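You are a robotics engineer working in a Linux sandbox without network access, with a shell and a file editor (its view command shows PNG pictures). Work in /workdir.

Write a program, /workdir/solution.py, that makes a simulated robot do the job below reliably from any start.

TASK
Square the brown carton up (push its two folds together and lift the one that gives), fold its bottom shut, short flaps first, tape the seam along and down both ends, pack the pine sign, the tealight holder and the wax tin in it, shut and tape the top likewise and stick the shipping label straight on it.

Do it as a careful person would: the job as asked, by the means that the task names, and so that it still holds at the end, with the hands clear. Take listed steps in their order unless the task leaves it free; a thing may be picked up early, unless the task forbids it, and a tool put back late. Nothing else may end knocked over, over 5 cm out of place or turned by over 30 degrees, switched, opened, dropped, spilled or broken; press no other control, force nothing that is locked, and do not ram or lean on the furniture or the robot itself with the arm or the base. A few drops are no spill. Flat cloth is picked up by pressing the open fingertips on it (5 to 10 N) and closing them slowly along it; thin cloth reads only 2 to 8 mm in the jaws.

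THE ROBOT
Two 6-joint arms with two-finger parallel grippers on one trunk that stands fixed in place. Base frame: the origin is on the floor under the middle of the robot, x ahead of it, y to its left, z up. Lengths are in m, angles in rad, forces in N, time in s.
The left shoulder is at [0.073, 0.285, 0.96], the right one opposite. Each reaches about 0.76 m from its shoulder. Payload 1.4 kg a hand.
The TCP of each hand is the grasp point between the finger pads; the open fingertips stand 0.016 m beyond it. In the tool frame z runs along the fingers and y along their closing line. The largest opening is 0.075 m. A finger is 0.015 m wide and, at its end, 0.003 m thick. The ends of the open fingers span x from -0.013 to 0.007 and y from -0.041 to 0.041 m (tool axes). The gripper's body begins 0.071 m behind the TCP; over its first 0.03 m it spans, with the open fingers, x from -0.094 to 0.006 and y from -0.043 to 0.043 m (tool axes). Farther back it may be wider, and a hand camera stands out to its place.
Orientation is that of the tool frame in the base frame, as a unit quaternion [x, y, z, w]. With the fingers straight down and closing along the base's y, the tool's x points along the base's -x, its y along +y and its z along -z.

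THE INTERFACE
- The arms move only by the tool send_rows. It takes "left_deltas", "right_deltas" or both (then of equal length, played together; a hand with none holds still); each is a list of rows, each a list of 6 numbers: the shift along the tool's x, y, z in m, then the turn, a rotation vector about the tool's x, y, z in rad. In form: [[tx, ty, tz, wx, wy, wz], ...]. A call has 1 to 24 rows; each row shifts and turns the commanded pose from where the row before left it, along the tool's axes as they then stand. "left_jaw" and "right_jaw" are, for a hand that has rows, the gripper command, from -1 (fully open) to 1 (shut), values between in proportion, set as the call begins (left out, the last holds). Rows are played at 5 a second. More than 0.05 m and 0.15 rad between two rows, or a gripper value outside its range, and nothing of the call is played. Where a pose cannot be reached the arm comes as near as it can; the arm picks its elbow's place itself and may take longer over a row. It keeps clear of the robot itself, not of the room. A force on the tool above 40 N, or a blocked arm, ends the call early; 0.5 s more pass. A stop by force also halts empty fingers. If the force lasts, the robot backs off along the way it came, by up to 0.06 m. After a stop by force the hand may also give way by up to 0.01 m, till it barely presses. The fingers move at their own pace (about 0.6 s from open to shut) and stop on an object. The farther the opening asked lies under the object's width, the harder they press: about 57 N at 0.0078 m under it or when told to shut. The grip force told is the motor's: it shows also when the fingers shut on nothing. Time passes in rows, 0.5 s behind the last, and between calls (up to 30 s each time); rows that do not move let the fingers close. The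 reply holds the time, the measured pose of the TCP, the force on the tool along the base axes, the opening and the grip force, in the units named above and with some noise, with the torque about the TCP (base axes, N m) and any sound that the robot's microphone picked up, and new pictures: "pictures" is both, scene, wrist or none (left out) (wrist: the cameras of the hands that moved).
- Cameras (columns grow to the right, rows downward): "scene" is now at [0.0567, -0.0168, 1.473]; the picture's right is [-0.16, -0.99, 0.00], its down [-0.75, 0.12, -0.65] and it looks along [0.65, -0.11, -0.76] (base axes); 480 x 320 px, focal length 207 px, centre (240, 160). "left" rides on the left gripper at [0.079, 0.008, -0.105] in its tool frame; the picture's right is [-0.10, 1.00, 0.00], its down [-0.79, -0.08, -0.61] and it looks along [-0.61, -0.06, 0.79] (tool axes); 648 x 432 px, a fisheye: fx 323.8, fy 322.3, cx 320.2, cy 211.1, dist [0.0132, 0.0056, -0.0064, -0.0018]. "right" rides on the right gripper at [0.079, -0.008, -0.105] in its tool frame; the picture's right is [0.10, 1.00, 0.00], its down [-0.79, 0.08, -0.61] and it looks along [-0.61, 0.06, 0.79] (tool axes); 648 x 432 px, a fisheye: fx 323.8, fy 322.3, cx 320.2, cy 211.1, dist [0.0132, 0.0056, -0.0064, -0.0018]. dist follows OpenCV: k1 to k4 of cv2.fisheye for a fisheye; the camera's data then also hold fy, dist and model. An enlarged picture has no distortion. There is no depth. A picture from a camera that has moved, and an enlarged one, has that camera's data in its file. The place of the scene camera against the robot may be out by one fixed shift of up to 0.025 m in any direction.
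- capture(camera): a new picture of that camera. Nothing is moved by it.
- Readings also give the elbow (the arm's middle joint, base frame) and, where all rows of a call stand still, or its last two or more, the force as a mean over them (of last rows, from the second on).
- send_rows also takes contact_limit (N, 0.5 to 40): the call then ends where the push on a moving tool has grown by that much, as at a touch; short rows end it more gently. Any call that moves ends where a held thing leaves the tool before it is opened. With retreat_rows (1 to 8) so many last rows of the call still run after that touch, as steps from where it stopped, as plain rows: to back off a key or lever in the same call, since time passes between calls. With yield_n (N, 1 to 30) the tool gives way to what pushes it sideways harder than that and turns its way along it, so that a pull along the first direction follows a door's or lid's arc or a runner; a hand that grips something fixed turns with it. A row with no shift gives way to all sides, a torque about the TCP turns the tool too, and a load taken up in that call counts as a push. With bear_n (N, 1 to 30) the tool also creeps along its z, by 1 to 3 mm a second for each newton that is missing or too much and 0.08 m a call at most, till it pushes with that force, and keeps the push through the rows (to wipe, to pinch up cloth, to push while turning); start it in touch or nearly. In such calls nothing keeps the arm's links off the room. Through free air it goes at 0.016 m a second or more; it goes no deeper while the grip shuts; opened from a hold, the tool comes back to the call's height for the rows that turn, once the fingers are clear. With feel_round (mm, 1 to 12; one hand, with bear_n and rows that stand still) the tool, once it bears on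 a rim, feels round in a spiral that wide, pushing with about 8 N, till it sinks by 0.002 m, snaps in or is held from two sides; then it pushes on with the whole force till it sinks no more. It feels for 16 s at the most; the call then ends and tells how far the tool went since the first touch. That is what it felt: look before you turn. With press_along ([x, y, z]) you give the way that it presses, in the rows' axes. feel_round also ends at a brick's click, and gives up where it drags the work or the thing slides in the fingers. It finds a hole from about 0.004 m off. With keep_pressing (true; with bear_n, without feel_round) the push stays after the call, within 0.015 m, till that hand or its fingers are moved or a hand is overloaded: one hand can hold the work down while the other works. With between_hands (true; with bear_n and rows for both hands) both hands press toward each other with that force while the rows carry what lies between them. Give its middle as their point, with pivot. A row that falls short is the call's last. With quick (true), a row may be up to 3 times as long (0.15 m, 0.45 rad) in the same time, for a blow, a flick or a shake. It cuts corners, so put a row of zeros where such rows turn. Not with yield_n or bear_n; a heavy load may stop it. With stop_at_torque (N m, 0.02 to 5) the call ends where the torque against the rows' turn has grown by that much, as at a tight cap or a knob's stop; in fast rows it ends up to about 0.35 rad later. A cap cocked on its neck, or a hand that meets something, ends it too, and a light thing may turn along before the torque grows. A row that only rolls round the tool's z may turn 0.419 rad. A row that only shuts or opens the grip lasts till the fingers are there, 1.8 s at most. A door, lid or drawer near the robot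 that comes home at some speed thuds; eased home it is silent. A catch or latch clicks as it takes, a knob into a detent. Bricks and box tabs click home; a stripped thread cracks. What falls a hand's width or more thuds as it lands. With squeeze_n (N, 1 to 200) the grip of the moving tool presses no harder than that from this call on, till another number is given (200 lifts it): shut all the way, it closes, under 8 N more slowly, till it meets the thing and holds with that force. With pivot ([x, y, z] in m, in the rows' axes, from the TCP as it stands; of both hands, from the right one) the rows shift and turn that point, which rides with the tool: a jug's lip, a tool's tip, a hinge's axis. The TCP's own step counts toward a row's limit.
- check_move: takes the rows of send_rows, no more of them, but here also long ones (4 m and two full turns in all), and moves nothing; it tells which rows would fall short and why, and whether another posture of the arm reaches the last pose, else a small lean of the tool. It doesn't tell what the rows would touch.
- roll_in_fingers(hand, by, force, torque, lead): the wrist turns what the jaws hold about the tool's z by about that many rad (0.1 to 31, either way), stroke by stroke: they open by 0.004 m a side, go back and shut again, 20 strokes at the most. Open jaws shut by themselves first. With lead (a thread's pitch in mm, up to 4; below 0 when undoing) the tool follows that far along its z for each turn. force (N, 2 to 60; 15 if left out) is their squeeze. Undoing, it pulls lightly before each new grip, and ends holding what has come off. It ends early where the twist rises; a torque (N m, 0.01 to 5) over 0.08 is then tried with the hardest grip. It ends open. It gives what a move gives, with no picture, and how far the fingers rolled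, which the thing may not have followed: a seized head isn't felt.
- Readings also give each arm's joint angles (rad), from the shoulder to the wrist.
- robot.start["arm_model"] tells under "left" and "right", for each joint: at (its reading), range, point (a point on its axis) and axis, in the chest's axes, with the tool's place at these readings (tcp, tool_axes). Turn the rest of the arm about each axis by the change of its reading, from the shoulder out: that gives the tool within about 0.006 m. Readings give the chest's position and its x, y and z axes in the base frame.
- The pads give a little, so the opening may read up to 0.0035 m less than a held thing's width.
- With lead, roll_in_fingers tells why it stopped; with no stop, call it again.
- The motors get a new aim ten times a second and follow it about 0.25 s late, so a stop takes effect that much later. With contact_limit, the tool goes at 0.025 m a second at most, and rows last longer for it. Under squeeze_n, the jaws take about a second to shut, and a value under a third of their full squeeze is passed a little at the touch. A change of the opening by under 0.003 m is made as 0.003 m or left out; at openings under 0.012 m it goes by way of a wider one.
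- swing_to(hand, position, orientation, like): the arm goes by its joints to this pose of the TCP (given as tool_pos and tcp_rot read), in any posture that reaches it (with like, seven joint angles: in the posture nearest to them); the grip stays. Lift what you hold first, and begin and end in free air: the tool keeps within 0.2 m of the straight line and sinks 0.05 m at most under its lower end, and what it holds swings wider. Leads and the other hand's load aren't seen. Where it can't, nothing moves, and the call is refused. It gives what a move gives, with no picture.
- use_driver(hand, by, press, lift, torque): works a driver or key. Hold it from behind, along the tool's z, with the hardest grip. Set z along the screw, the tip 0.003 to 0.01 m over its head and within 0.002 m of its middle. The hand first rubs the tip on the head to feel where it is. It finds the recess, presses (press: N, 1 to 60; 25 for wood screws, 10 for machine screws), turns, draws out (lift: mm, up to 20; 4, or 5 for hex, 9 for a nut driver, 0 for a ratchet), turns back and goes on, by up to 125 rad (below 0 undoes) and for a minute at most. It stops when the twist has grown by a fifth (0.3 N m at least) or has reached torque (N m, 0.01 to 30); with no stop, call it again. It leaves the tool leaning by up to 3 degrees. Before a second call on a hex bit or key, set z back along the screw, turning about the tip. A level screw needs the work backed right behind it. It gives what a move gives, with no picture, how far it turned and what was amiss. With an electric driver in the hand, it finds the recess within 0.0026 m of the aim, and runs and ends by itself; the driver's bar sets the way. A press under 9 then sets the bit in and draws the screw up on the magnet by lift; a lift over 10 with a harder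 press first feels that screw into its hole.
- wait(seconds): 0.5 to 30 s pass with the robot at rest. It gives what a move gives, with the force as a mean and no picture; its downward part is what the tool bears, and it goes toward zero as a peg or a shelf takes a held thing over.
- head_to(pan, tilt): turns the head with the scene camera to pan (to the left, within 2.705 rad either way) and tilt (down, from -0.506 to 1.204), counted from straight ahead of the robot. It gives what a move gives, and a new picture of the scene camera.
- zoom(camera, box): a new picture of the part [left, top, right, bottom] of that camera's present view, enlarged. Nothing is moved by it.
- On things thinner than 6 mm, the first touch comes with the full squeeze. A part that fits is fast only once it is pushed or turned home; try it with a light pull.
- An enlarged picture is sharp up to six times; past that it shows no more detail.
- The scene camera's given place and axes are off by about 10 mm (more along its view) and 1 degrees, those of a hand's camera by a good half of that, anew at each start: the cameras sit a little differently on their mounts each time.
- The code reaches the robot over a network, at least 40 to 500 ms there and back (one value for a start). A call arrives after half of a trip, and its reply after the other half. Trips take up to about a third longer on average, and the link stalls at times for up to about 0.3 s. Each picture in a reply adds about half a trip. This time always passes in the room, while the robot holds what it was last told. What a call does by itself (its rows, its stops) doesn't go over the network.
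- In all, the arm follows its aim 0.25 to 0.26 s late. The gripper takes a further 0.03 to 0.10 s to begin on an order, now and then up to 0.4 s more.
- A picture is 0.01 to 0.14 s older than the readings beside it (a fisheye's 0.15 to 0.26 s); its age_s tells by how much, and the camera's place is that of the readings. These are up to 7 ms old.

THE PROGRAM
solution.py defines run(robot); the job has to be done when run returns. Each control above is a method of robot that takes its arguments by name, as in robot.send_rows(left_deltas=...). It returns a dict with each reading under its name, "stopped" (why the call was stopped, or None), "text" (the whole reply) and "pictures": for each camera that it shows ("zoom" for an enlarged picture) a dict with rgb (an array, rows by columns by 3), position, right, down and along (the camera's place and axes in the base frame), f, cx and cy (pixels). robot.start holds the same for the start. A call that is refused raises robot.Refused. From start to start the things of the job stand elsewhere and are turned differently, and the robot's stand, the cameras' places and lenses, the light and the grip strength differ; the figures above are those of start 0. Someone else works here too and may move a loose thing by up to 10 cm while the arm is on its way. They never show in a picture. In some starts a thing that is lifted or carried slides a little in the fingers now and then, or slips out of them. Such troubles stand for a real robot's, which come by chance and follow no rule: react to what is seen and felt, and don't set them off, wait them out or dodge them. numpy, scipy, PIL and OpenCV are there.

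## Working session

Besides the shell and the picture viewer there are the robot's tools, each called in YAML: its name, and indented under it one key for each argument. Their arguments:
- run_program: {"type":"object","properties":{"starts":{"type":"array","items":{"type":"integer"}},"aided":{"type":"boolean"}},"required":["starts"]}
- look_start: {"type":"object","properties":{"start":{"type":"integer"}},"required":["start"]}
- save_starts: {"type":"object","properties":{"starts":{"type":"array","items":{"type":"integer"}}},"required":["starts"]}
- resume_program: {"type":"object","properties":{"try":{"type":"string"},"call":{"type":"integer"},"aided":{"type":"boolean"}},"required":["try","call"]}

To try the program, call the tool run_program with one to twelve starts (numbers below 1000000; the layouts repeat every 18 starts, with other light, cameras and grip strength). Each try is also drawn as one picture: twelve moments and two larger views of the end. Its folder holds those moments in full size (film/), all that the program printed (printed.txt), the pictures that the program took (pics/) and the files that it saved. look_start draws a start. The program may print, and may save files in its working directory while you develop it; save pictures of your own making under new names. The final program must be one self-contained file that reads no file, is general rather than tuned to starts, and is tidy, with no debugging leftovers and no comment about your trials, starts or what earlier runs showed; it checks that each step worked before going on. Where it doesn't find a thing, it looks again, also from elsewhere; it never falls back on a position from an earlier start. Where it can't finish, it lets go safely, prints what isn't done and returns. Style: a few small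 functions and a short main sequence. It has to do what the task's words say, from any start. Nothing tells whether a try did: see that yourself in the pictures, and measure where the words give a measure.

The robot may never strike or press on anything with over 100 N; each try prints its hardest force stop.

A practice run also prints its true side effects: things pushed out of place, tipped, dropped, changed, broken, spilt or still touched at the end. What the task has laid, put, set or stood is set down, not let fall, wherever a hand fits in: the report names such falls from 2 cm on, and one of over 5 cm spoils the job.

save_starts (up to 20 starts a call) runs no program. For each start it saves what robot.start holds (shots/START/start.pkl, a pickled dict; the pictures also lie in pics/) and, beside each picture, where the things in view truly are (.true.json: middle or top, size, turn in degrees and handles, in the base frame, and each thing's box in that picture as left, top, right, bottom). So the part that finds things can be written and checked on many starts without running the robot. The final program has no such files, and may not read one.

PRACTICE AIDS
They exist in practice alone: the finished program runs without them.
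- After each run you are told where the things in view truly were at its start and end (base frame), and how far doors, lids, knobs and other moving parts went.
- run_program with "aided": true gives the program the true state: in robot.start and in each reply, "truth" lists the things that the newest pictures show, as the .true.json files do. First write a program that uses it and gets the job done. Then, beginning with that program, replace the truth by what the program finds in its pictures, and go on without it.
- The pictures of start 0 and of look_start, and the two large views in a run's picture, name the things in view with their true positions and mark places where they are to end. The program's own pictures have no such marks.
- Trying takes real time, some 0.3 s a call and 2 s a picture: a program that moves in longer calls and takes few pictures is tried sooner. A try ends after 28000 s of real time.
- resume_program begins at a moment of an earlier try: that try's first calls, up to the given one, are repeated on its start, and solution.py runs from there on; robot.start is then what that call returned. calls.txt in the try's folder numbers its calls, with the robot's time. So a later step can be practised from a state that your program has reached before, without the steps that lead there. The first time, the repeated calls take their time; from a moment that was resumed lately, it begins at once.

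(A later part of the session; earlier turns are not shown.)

```bash
cd /workdir && ls src dev runs | head -100 && wc -l src/*.py && cat src/y_flow.py src/z_main.py
```

```text
dev:
aid.py
b.sh
cal1.py
cal2.py
cal3.py
cal4.py
col.py
cr.py
e1.py
e10.py
e11.py
e12.py
e13.py
e14.py
e15.py
e16.py
e17.py
e18.py
e19.py
e2.py
e20.py
e21.py
e22.py
e23.py
e24.py
e25.py
e26.py
e27.py
e28.py
e29.py
e3.py
e30.py
e31.py
e4.py
e5.py
e6.py
e7.py
e8.py
e9.py
f1.py
f2.py
f3.py
f4.py
final.sh
fitj.py
kin.py
l.sh
l1.py
last.sh
lay.py
lay0.pkl
lay1.pkl
lay10.pkl
lay11.pkl
lay12.pkl
lay13.pkl
lay14.pkl
lay15.pkl
lay16.pkl
lay17.pkl
lay2.pkl
lay3.pkl
lay4.pkl
lay5.pkl
lay6.pkl
lay7.pkl
lay8.pkl
lay9.pkl
lib0.py
lib1.py
lib2.py
lib3.py
lo.py
m1.py
m2.py
m3.py
m4.py
mk.sh
mont.py
mounts.pkl
o.py
off.py
oo.py
ortho.py
p.sh
p1.py
p2.py
r1.py
s1.py
s2.py
s3.py
st.py
sub.py
t1.py
t2.py
t3.py
tp.py
v1.py
v2.py
   104 src/a_geometry.py
   337 src/b_arms.py
   115 src/c_things.py
   222 src/d_eyes.py
   158 src/d_find.py
    80 src/d_gauge.py
   197 src/d_head.py
   162 src/e_square.py
   197 src/f_turn.py
   165 src/g_flaps.py
   166 src/h_tape.py
    90 src/i_pack.py
   110 src/j_label.py
    69 src/y_flow.py
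    18 src/z_main.py
  2190 total


# ---------------------------------------------------------------- the job


def look_round(arms, eyes):
    arms.park()
    eyes.survey()
    eyes.gauge_arms()
    eyes.take_stock()
    eyes.site = choose_site(arms, eyes.box)
    eyes.gun_places = dict(home=eyes.lying_gun, stand=gun_stand(arms))
    for name in GOODS:
        eyes.good(name)


STEPS = [('finding the things', look_round),
         ('laying the tape gun aside', move_gun, 'stand'),
         ('squaring the carton up', square_up),
         ('standing it bottom up', turn_to, BOTTOM_UP),
         ('easing the short bottom flaps', ease_bottom),
         ('folding the short bottom flaps', fold_short_flaps),
         ('shutting and taping the bottom', seal),
         ('turning the carton upright', turn_to, UPRIGHT),
         ('opening it wide', open_up),
         *((f'packing the {name}', pack, name) for name in GOODS),
         ('folding the short top flaps', fold_short_flaps),
         ('shutting and taping the top', seal),
         ('putting the tape gun back', move_gun, 'home'),
         ('laying the label on', put_label),
         ('rubbing the label on', rub_label)]
TRIES = 4


def let_go(arms, eyes):
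    """Ease off, put back what is carried and take both hands out of the way."""
    for hand, arm in arms.arm.items():
        arm.bias = ZERO
        if arm.origin is not None and arms.gap(hand) < 0.01:
            arm.take()
    arms.things['carton'] = eyes.box.block()._replace(half=eyes.box.block().half + 0.02)
    pinching = {hand: 0.03 for hand, arm in arms.arm.items() if arm.origin is None and arm.opening < 0.0005 < arms.gap(hand)}
    with contextlib.suppress(Trouble):
        arms.move(rest=3, opening=pinching, **{hand: Pose(arms.where(hand, TIP), arms.reading(hand)[1]) for hand in SIDE})
    for hand, arm in arms.arm.items():
        for _ in range(4):
            with contextlib.suppress(Trouble):
                arms.withdraw(hand)
            if arms.things['carton'].gap(arms.where(hand)) > 0.02:
                break
        if arm.origin is not None:
            arms.move(step=0.015, **{hand: arms.aim(hand).moved(0.06 * UP)})
            arms.set_down(hand, arm.origin, 0.075)
    arms.park()


def attempt(arms, eyes, title, step, *what):
    """Do a step; after trouble, let go, look at everything anew and try it again. Tells whether it is done."""
    for count in range(TRIES):
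        try:
            if count:
                let_go(arms, eyes)
                eyes.take_stock()
            step(arms, eyes, *what)
            eyes.or_else = []
            return True
        except (Trouble, arms.robot.Refused) as trouble:
            print(f'Trouble {title}: {trouble}')  # DEV troubled(arms, eyes, title, trouble)
    return False


def give_up(arms, eyes):
    """Let go of everything, and put the tape gun back if that can be done."""
    for step, *what in ((let_go,), (move_gun, 'home'))[:2 if eyes.gun_places else 1]:
        with contextlib.suppress(Trouble, arms.robot.Refused):
            step(arms, eyes, *what)


def run(robot):
    arms = Arms(robot)
    eyes = Eyes(robot, arms)
    for index, step in enumerate(STEPS):
        if not attempt(arms, eyes, *step):
            give_up(arms, eyes)
            print('Not done: ' + '; '.join(title for title, *_ in STEPS[index:]) + '.')
            return
    print('The carton is packed, taped and labelled.')
```

```bash
cd /workdir && cat src/h_tape.py
```

```text
# ---------------------------------------------------------------- the tape gun

CARRY_HOLDS = [handle_hold(1, slant, 0.215) for slant in (75, 85, 95, 105)]
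WORK_HOLD = handle_hold(-1, 75, 0.195)


def hold_room(arms, hold, *guns):
    return min(0.02, arms.room(['gun', 'black board'], 0.06, left=[hold.pose(gun).back(by) for gun in guns for by in (0, 0.08)]))


def pick_gun(arms, eyes, hold):
    arms.arm['left'].take()
    gun = approach(arms, eyes.gun, lambda gun: dict(left=hold.pose(gun).back(0.07)), opening=0.06)
    arms.move(step=0.015, rest=1, left=hold.pose(gun))
    arms.grip(left=0)
    expect(0.012 < arms.gap('left') < 0.035, 'the handle is not between the fingers')
    arms.arm['left'].take(*hold.load(), hold.pose(gun))
    arms.things.pop('gun')
    arms.move(step=0.012, left=hold.pose(gun).moved(0.03 * UP))


def put_gun(arms, eyes, hold, gun):
    arms.set_down('left', hold.pose(gun), 0.06)
    eyes.foresee_gun(gun)


def move_gun(arms, eyes, to):
    """Lay the gun at one of its places on its board."""
    place = eyes.gun_places[to]
    for _ in range(3):
        gun = eyes.gun()
        if norm(gun.block().middle - place.block().middle) < 0.025 and gun.axes[:, 0] @ place.axes[:, 0] > cos(12):
            return
        hold = max(CARRY_HOLDS, key=lambda hold: hold_room(arms, hold, gun, place))
        pick_gun(arms, eyes, hold)
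        put_gun(arms, eyes, hold, place)
        arms.park('left')
    raise Trouble('the tape gun is not in its place')


def gun_stand(arms):
    """Where the gun waits between jobs: across the free end of its board, so that both holds reach it."""
    board, feeder = arms.things['black board'], arms.things['feeder']

    def lying(yaw, ahead, aside):
        return lying_gun([*(board.middle + board.axes @ [ahead, aside, 0])[:2], yaw])

    def room(*place):
        gun = lying(*place)
        body = gun.roller + GUN_BALLS[:, :3] @ gun.axes.T
        return min(hold_room(arms, CARRY_HOLDS[0], gun), hold_room(arms, WORK_HOLD, gun), (feeder.gap(body) - GUN_BALLS[:, 3]).min() - 0.004)

    return lying(*best(room, (-80, -90, -70, -100), (-0.085, -0.065, -0.045), (0.09, 0.065, 0.04, 0.01)))


def roller_at(box, hold, along, height, lean, push=0.0, press=0.0):
    """The gun upright in the seam's plane, its handle leaning toward the left end."""
    nose, way = -cos(lean) * UP - sin(lean) * box.along, cos(lean) * box.along - sin(lean) * UP
    gun = Gun(box.top + along * box.along + height * UP, np.column_stack([nose, -way, np.cross(way, nose)]))
    return hold.pose(gun, push * box.along - press * UP)


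def sight_gun(arms, eyes, hold):
    """Measure how the gun really sits in the hand."""
    tcp, axes = arms.reading('left')
    gun = eyes.held_gun(hold.gun(tcp, axes))
    hold = Hold(axes.T @ (gun.roller - tcp), axes.T @ gun.axes)
    arms.arm['left'].take(*hold.load(), arms.arm['left'].origin)
    return hold


def tack(arms, box, hold):
    """A short strip across the middle of the seam keeps the flaps shut while the right hand makes way.
    Tells whether the tape was heard to unroll."""
    def roller(along, *how):
        return roller_at(box, hold, along, *how)

    arms.move(step=0.012, rest=2, left=roller(0, 0.028, 25))
    arms.trim('left')
    for press in (7, 10, 13):
        arms.heard.clear()
        arms.move(step=0.005, rest=1, left=[roller(0, 0.008, 25), roller(0, ROLLER - 0.004, 25, 0, press)])
        arms.move(step=0.01, rest=1, left=roller(0.06, ROLLER - 0.004, 25, 0, press))
        if 'rip' in arms.heard:
            break
        arms.move(step=0.015, left=[roller(0.06, 0.028, 25), roller(0, 0.028, 25)])
    arms.move(step=0.012, left=[roller(0.06, ROLLER, 25), roller(0.06, 0.08, 25), roller(0.08, 0.12, 25)])
    return 'rip' in arms.heard


def steady(box, across, force=0.0, height=0.0):
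    """The right fingertips on the shut flaps: beside the seam with the hand leaning out of the gun's way, or on the seam."""
    along, bearing, pitch = (np.interp(across, [0, 0.055], ends) for ends in ([-0.06, -0.04], [50, 40], [46, 35]))
    axes = frame(box.axes @ [-cos(pitch) * sin(bearing), cos(pitch) * cos(bearing), -sin(pitch)], UP)
    return Pose(box.top + along * box.along + across * box.across + height * UP, axes, -force * UP, np.array([-0.011, 0, 0.015]))


def run_strip(arms, eyes, hold):
    """One strip up the right end, along the seam and down the left end, cut off on the blade.
    Tells whether the tape was heard to unroll on both ends."""
    box, end, tail = eyes.box, HALF_LENGTH + CARD + ROLLER, 0.055

    def roll(*places, step=0.006, rest=1, trim=()):
        arms.heard.clear()
        arms.move(step=step, rest=rest, left=[roller_at(box, hold, *place) for place in places])
        arms.trim('left', box.across, *trim)
        return arms.heard.copy()

    def take_hold(push):
        roll((-end - 0.012, -tail + 0.003, 8), (-end - 0.002, -tail + 0.004, 6), trim=[UP])
        roll((-end, -tail + 0.005, 6, push), rest=2)
        if 'rip' in roll((-end, -0.022, 6, 5)):
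            return True
        roll((-end - 0.012, -0.025, 8))

    roll((-end - 0.025, 0.05, 15), (-end - 0.025, -tail + 0.003, 12), step=0.025, trim=(UP, box.along))
    expect(any(take_hold(push) for push in (6, 7.5, 9)), 'the tape does not take hold')
    early = roll((-end, -0.002, 7, 5), trim=[UP])
    early |= roll((-end, 0.004, 8, 3), (-end + 0.002, ROLLER, 10, 1), trim=[UP])
    early |= roll((-end + 0.012, ROLLER + 0.003, 14), (-end + 0.024, ROLLER + 0.002, 18), trim=[box.along])
    arms.arm['left'].bias = arms.arm['left'].bias * [1, 1, 0]
    for along, lean in ((-0.085, 20), (-0.03, 31), (0.03, 42), (0.085, 50)):
        early |= roll((along, ROLLER, lean, 0, 7), step=0.01, trim=[box.along])
    arms.move(step=0.012, right=[steady(box, 0.055), steady(box, 0.055, 0, 0.035), steady(box, 0, 0, 0.035)])
    box = eyes.carton()
    arms.reach(right=steady(box, 0, 0, 0.015))
    arms.move(step=0.008, right=[steady(box, 0), steady(box, 0, 14)])
    early |= roll((end - 0.02, ROLLER, 54, 0, 5), (end - 0.012, ROLLER, 58), trim=[box.along])
    early |= roll((end - 0.002, ROLLER / 2, 61), (end, -0.008, 63), (end, -0.02, 63), trim=[UP])
    early |= roll((end, -0.022, 63, -5), (end, -0.037, 63, -6), trim=[UP])
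    late = roll((end, -tail, 63, -6), trim=[UP])
    down_the_end = 'rip' in late and arms.lag('left')[2] > -0.02
    roll((end, -tail, 28, -4), step=0.008)
    roll((0.16, -0.03, 25), (0.17, 0.06, 20), step=0.012)
    return down_the_end and 'snap' not in early


def seal(arms, eyes):
    """Fold the long flaps shut and tape them."""
    if eyes.carton().taped:
        slide(arms, eyes, eyes.site, TAPING_YAW)
        arms.park()
    else:
        shut_long_flaps(arms, eyes)
    pick_gun(arms, eyes, WORK_HOLD)
    arms.move(left=arms.aim('left').moved(0.08 * UP))
    box = eyes.carton()
    arms.travel(left=roller_at(box, WORK_HOLD, 0.03, 0.05, 25))
    hold = sight_gun(arms, eyes, WORK_HOLD)
    if not box.taped:
        expect(tack(arms, box, hold), 'the tape does not take hold')
        arms.withdraw('right')
        expect(min(eyes.carton().flaps[:2]) > 68, 'the tack does not hold')
        box = eyes.carton(skew=90, flaps=SHUT, taped=True)
    expect(abs(box.yaw - TAPING_YAW) < 12, 'the carton has turned')
    arms.travel(right=steady(box, 0.055, 0, 0.03), opening=0)
    arms.move(step=0.008, rest=1, right=[steady(box, 0.055), steady(box, 0.055, 14)])
    arms.move(rest=2, left=roller_at(box, hold, -0.06, 0.05, 15))
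    hold = sight_gun(arms, eyes, hold)
    whole = run_strip(arms, eyes, hold)  # DEV print('STRIP', whole)
    arms.withdraw('right')
    put_gun(arms, eyes, hold, eyes.gun_places['stand'])
    arms.park()  # DEV eyes.carton(); ends(arms, eyes)
    expect(whole, 'the strip is not whole')
```

```bash
cd /workdir && cat src/d_head.py src/c_things.py
```

```text
class Eyes:
    """The head camera, and what is known of the things on the table."""

    def __init__(self, robot, arms):
        self.robot, self.arms, self.things = robot, arms, arms.things
        self.mount, self.whole, self.site, self.label_side = np.zeros(6), None, None, None
        self.box, self.or_else, self.lying_gun, self.gun_places = Carton(on_table([0.4, 0]), 0, LYING, FLAT), [], None, {}

    def hidden(self, with_load=True):
        return np.vstack([self.arms.body(hand)[:None if with_load else BODY_BALLS] for hand in SIDE])

    def overview(self):
        self.whole = View(self.robot.head_to(pan=0, tilt=1.0)['pictures']['scene'], self.mount, None, self.hidden())
        return self.whole

    def look(self, point, size, with_load=True):
        """An enlarged picture that reaches size up and down from a point."""
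        half = min(160, size * self.whole.focal / ((point - self.whole.eye) @ self.whole.axes[:, 2])) * np.array([1.5, 1])
        middle = np.clip(self.whole.project(point), half, [480, 320] - half)
        reply = self.robot.zoom(camera='scene', box=[int(v) for v in (*(middle - half), *(middle + half))])
        hidden = self.hidden(with_load)
        return View(reply['pictures']['zoom'], self.mount, self.whole, hidden[norm(hidden[:, :3] - self.whole.eye) < norm(point - self.whole.eye) + size / 2])

    def board(self, name, size, colour, near, swing):
        middle = self.whole.peak(colour, BOARD, 0.22, near, (0.28, 0.32))
        view, shape = self.look(middle, 0.24), slab(size, TABLE)
        x = fit(view, shape, colour, [*middle[:2], 0], 0.08, swing)
        if view.quality(shape(x), colour)[1] > 0.08:
            self.things[name] = standing(x, size, TABLE)
        expect(name in self.things, f'the {name} is not found')
        return view, shape, x

    def take_stock(self):
        """Find everything anew; gives the sights that the camera can be checked by."""
        self.overview()
        sights = [self.board('black board', BLACK_BOARD, 'black', (0.5, 0.38), 30),
                  self.board('red board', RED_BOARD, 'maroon', (0.45, -0.4), 90),
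                  self.find_carton(self.whole.peak('card', TABLE + 0.03, 0.25, (0.42, 0), (0.25, 0.4)))]
        middle, board = self.box.middle, self.things['black board']
        self.things['feeder'] = Block(board.middle + board.axes @ [0.083, 0.072, 0.045], board.axes, np.array([0.069, 0.06, 0.0375]))
        self.things['leaflet'] = leaflet(fit(self.whole, leaflet_shape, 'grey', [middle[0] + 0.2, middle[1], 0], 0.13, 5))
        self.gun()
        return sights

    def survey(self):
        """Find the things, and how the camera sits: by the things' sizes and by the robot's own plate."""
        self.mount[0] -= plate_offset(self.overview())
        self.mount = calibrate(self.take_stock() + [(self.whole, plate_shape, ZERO)], self.mount)
        self.take_stock()

    def gauge_arms(self):
        """The arms are not quite where they read. Find their faults from how their cameras and the head see the leaflet."""
        arms, sheet = self.arms, self.things['leaflet']
        head = self.look(sheet.middle - 0.1 * sheet.axes[:, 0], 0.2)
        sheet = leaflet(head.refine(leaflet_shape, [*(sheet.middle - sheet.axes @ [0.1, 0, 0.154])[:2], yaw_of(sheet.axes[:, 0])], [0.01, 0.01, 3]))
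        head_marks, shots = marks(head.picture['rgb'], head.project, sheet), []
        for hand in SIDE:
            for pose in gauging_poses(arms, hand):
                with contextlib.suppress(Trouble):
                    arms.travel(**{hand: pose})
                    arms.reply = self.robot.wait(seconds=0.5)
                    picture = self.robot.capture(camera=hand)['pictures'][hand]
                    shots.append(hand_shot(hand, arms.angles(hand), picture, head, head_marks, sheet))
            arms.park(hand)
            expect(sum(shot.hand == hand for shot in shots) >= 7, f'the {hand} hand does not see the leaflet')
        faults, miss = arm_faults(shots, head.eye, sheet)  # DEV print('gauge', len(shots), round(miss, 2), np.degrees(faults[:, :6]).round(1).tolist(), (1000 * faults[:, 6:]).round().tolist())
        expect(miss < 2.5, 'the arms are not gauged')
        self.mount[1] -= faults[:, 7].mean()
        faults[:, 7] -= faults[:, 7].mean()
        for hand, fault in zip(SIDE, faults):
            q = solve(hand, arms.aim(hand).tcp, arms.aim(hand).axes)[0]
            FAULTS[hand] = fault
            arms.arm[hand].aim = Pose(*chain(hand, q)[:2], ZERO, ZERO)

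    def foresee(self, **changes):
        self.box = self.box._replace(**changes)
        self.things['carton'] = self.box.block()

    def shows_carton(self, view, box, plainly):
        shown, edges, colour = view.quality(solid(box.faces()), 'card')
        return shown > 0.25 and (edges > 0.16 and colour > 0.25 or not plainly and edges > 0.085 and colour > 0.5)

    def carton_place(self):
        """The carton, when only its place can have changed."""
        return self.carton(stiff=True)

    def carton(self, stiff=False, **changes):
        """The carton, looked for where it should be after the given changes, and then around there."""
        self.foresee(**changes)
        view = self.look(self.box.block().middle, 0.19)
        box = fit_carton(view, self.box, stiff=stiff)
        if np.abs(np.subtract(box.flaps, self.box.flaps)).max() > 25:
            box = fit_carton(view, box._replace(skew=self.box.skew))
        if self.shows_carton(view, box, True):
            self.foresee(**box._asdict())
        else:
            self.find_carton(self.box.middle, box)
        return self.box

    def find_carton(self, middle, *likely):
        """Look for the carton in a wide picture, in each of the ways that it may lie."""
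        view, found = self.look(middle, 0.27), list(likely)
        for box in (self.box, *self.or_else):
            for skew in {LYING: (FLAT, 32, 54, 83), BOTTOM_UP: (90, 45)[:1 + (max(box.flaps) < 30)]}.get(box.turns, [90]):
                guess = box._replace(foot=on_table(middle), skew=skew)
                found.append(fit_carton(view, guess._replace(foot=2 * guess.foot - on_table(guess.middle)), 0.11, 40))
            found.append(fit_carton(view, box))
        box = max(found, key=lambda box: view.merit(solid(box.faces()), 'card') * (1.15 if any(box is other for other in likely) else 1))
        expect(self.shows_carton(view, box, False), 'the carton is not found')
        self.box = box
        self.foresee()
        return view, lambda x: solid(box._replace(foot=on_table(x), yaw=x[2], skew=FLAT).faces()), carton_numbers(box)[:3]

    def good(self, name):
        """One of the goods: looked for where it was, then with the hand out of the way all over the right half of the table."""
        def on_board(point):
            return board.gap(on_table(point) + 0.005 * UP) < 0

        def sought(middle, reach, confined):
            view = self.look(middle, max(reach, 0.11) + 0.05)
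            view.ground = view.outline(board.corners([0.02, 0.02, 0.035])) if confined else 1 - view.outline(self.box.corners())
            x = fit(view, good_shape(name, BOARD), colour, [*middle[:2], yaw_of(was.axes[:, 0])], reach, swing)
            foot = BOARD if on_board(x) else TABLE
            x = fit(view, good_shape(name, foot), colour, x, 0.016, min(swing, 5))
            shown, edges, coloured = view.quality(good_shape(name, foot)(x), colour)  # DEV overlay(view, '%s q%.2f %.2f %.2f' % (name, shown, edges, coloured), good_shape(name, foot)(x))
            if shown > 0.3 and edges > (0.17 if confined or reach < 0.02 else 0.24) and coloured > 0.33:
                self.things[name] = standing(x, GOODS[name], foot)
                return True

        board = self.things['red board']
        was, (colour, swing) = self.things.get(name, board), COLOUR_AND_SWING[name]
        if sought(was.middle, 0.11 if on_board(was.middle) else 0.012, on_board(was.middle)):
            return self.things[name]
        for aside in (0.5, 0.12):
            self.arms.park('right', aside=aside)
            if any(sought(board.middle + y * LEFT, 0.2, confined) for y, confined in ((0, True), (0, False), (0.25, False))):
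                return self.things[name]
        raise Trouble(f'the {name} is not found')

    def label(self):
        """The label on its feeder; its x points away from the robot."""
        was, shape = self.things.get('label', self.things['feeder']), slab(LABEL, LABEL_HEIGHT)
        view = self.look(was.middle, 0.15)
        x = fit(view, shape, 'white', [*view.peak('white', LABEL_HEIGHT, 0.07, was.middle, (0.11, 0.11))[:2], yaw_of(was.axes[:, 0])], 0.024, 15)
        shown, edges, coloured = view.quality(shape(x), 'white')  # DEV overlay(view, 'label q%.2f %.2f %.2f' % (shown, edges, coloured), shape(x)); print('label', x)
        expect(shown > 0.3 and edges > 0.15 and coloured > 0.5, 'the label is not found')
        self.things['label'] = standing(x, LABEL, LABEL_HEIGHT)
        return self.things['label']

    def label_waits(self):
        with contextlib.suppress(Trouble):
            return self.label()

    def held_label(self, tcp, axes):
        """The middle of the hanging label's free end, and the way that it points."""
        view, edge = self.look(tcp + 0.05 * axes[:, 2], 0.11, with_load=False), tcp - 0.004 * axes[:, 2]
        x = np.array([*edge[:2], yaw_of(axes[:, 2]), edge[2], 0, -np.degrees(np.arcsin(axes[2, 2])), 20])
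        x = view.search(hanging_label, x, view.paint('white'), 0.02, 10, 0.004)[0]
        x = view.refine(hanging_label, x, [0.01, 0.01, 4, 0.003, 3, 5, 10], (8, 6, 3, 2))
        shown, edges, coloured = view.quality(hanging_label(x), 'white')  # DEV overlay(view, 'held q%.2f %.2f %.2f' % (shown, edges, coloured), hanging_label(x)); print('held label', x, self.th().get('shipping label'))
        expect(edges > 0.15 and coloured > 0.4, 'the label is not seen in the hand')
        start, run = hanging_label(x)[1][-1]
        return start + run / 2, x[2]

    def stuck_label(self, place):
        """By how much the label that lies near a place on the carton is askew."""
        view, shape = self.look(place, 0.12), slab(LABEL, place[2] - 0.002)
        x = fit(view, shape, 'white', [*place[:2], self.box.yaw + 90], 0.04, 20)  # DEV overlay(view, 'stuck q%.2f %.2f %.2f' % view.quality(shape(x), 'white'), shape(x)); print('stuck', np.round(1000 * (x[:2] - place[:2])), round(x[2] - 90 - self.box.yaw, 1), self.th().get('shipping label'))
        expect(view.quality(shape(x), 'white')[2] > 0.5, 'the label is not on the carton')
        return x[2] - 90 - self.box.yaw

    def foresee_gun(self, gun):
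        self.lying_gun, self.things['gun'] = gun, gun.block()

    def gun(self):
        """The lying gun, looked for where it should be and by its red hub."""
        def shape(x):
            return gun_shape(lying_gun(x))

        board = self.things['black board'].middle
        view = self.look(board, 0.22)
        found = [fit(view, shape, 'red', [*view.peak('red', BOARD + 0.055, 0.075, board, (0.28, 0.28))[:2], 0], 0.009, 180)]
        if self.lying_gun:
            known = np.array([*self.lying_gun.hub[:2], yaw_of(self.lying_gun.axes[:, 0])])
            found += [known, fit(view, shape, 'red', known, 0.012, 5)]
        x = max(found, key=lambda x: view.merit(shape(x), 'red'))
        expect(view.quality(shape(x), 'red')[1] > 0.14, 'the tape gun is not found')
        self.foresee_gun(lying_gun(x))
        return self.lying_gun

    def held_gun(self, guess):
        view = self.look(guess.roller + guess.axes @ [-0.1, 0.03, 0], 0.14, with_load=False)
        gun = fit_held_gun(view, guess, self.arms.where('left', ZERO))
        expect(self.arms.gap('left') > 0.012 and view.quality(gun_shape(gun), 'red')[2] > 0.25, 'the tape gun is not seen in the hand')
        return gun


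# ---------------------------------------------------------------- the things

LYING, BOTTOM_UP, LYING_TAPED, UPRIGHT = range(4)
NEAR, FAR, LEFT_END, RIGHT_END = range(4)
HALF_LENGTH, HALF_WIDTH, LONG_HINGE, SHORT_HINGE, FLAP = 0.105, 0.075, 0.051, 0.047, 0.075
CARD, FLAT = 0.0035, 2
OPEN, SHUT = (0, 0, 0, 0), (90, 90, 90, 90)


class Carton(namedtuple('Carton', 'foot yaw turns skew flaps taped', defaults=(90, OPEN, False))):
    """foot: the middle of the side it rests on. turns: how often it has been tipped away from the robot; a fraction if it leans.
    skew: the angle between its walls. flaps: how far the four flaps that point up are folded in; taped: whether for good."""

    @property
    def axes(self):
        return yawed(self.yaw)

    @property
    def across(self):
        return self.axes[:, 0]

    @property
    def along(self):
        return self.axes[:, 1]

    @property
    def tilt(self):
        return 90 * (self.turns - BOTTOM_UP)

    @property
    def middle(self):
        if self.turns == LYING:
            return self.foot + HALF_WIDTH * (sin(self.skew) * UP - cos(self.skew) * self.along) + CARD * UP
        if self.turns == UPRIGHT:
            return self.foot + 0.054 * UP
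        return self.foot + ((LONG_HINGE + FLAP) * cos(self.tilt) + (HALF_WIDTH + CARD) * sin(self.tilt)) * UP

    @property
    def top(self):
        return self.middle + 0.053 * UP

    def fold(self, skew):
        """Where the fold that gives is, with the lying carton opened to skew."""
        return self.foot - (HALF_LENGTH + 0.15 * cos(skew)) * self.along + (0.15 * sin(skew) + CARD) * UP

    def faces(self):
        """Walls and flaps, each as a corner and two sides."""
        axis, along, side = (self.axes @ turn(LEFT, 90 * self.turns)).T
        slant = sin(self.skew) * side - cos(self.skew) * along
        end = sin(self.skew) * along + cos(self.skew) * side
        sign = -1 if self.turns == UPRIGHT else 1
        walls = [(-sign * HALF_WIDTH * slant, 2 * HALF_LENGTH * along, -sign * side, LONG_HINGE),
                 (sign * HALF_WIDTH * slant, 2 * HALF_LENGTH * along, sign * side, LONG_HINGE),
                 (HALF_LENGTH * along, 2 * HALF_WIDTH * slant, end, SHORT_HINGE),
                 (-HALF_LENGTH * along, 2 * HALF_WIDTH * slant, -end, SHORT_HINGE)]
        bottom = self.flaps if self.turns == BOTTOM_UP else OPEN if self.turns == LYING else SHUT
        top = self.flaps if self.turns == UPRIGHT else OPEN
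        faces = []
        for (middle, run, out, hinge), *angles in zip(walls, bottom, top):
            corner = self.middle + middle + 0.003 * out - run / 2
            faces.append((corner - hinge * axis, run, 2 * hinge * axis))
            faces += [(corner + k * hinge * axis + 0.015 * run, 0.97 * run, FLAP * (k * cos(a) * axis - sin(a) * out))
                      for k, a in zip((-1, 1), angles)]
        return np.array(faces)

    def corners(self):
        faces = self.faces()
        return np.vstack([faces[:, 0] + a * faces[:, 1] + b * faces[:, 2] for a in (0, 0.5, 1) for b in (0, 1)])

    def block(self):
        corners = self.corners() @ self.axes
        return Block(self.axes @ (corners.max(0) + corners.min(0)) / 2, self.axes, np.ptp(corners, axis=0) / 2)


ROLLER = 0.012
ROLL = np.array([-0.109, 0.059, 0])
GUN_BALLS = [(x, 0.0335, 0, 0.016) for x in np.linspace(-0.165, -0.282, 5)] + [(-0.025, 0.018, 0, 0.026), (-0.06, 0.03, 0, 0.028)]
GUN_BALLS = np.array(GUN_BALLS + [(*(ROLL + 0.028 * yawed(a)[0]), 0.03) for a in range(0, 360, 60)])


class Gun(namedtuple('Gun', 'roller axes')):
    """The tape gun. Its x runs from the handle to the roller, its y toward the roll's side."""

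    @property
    def hub(self):
        return self.roller + self.axes @ (ROLL + 0.026 * UP)

    def block(self):
        return Block(self.roller + self.axes @ [-0.1415, 0.0505, 0], self.axes, np.array([0.154, 0.063, 0.029]))


class Hold(namedtuple('Hold', 'at axes')):
    """The gun's roller and axes in the tool's axes."""

    def pose(self, gun, force=ZERO):
        return Pose(gun.roller, gun.axes @ self.axes.T, force, self.at)

    def gun(self, tcp, axes):
        return Gun(tcp + axes @ self.at, axes @ self.axes)

    def load(self):
        held = np.column_stack([self.at + GUN_BALLS[:, :3] @ self.axes.T, GUN_BALLS[:, 3]])
        return held, 4.5, self.at + self.axes @ [-0.125, 0.045, 0]


def handle_hold(side, slant, behind):
    """A hold on the handle, with the hand's camera toward the roller (side -1) or away from it (side 1)."""
    z, y = np.array([cos(slant), 0, -sin(slant)]), side * LEFT
    axes = np.array([np.cross(y, z), y, z])
    return Hold(-axes @ ([-behind, 0.0335, 0] + 0.002 * z), axes)


GOODS = {'pine sign': (0.14, 0.05, 0.019), 'tealight holder': (0.052, 0.052, 0.04), 'wax tin': (0.056, 0.056, 0.028)}
LABEL = (0.114, 0.076, 0.0002)
```

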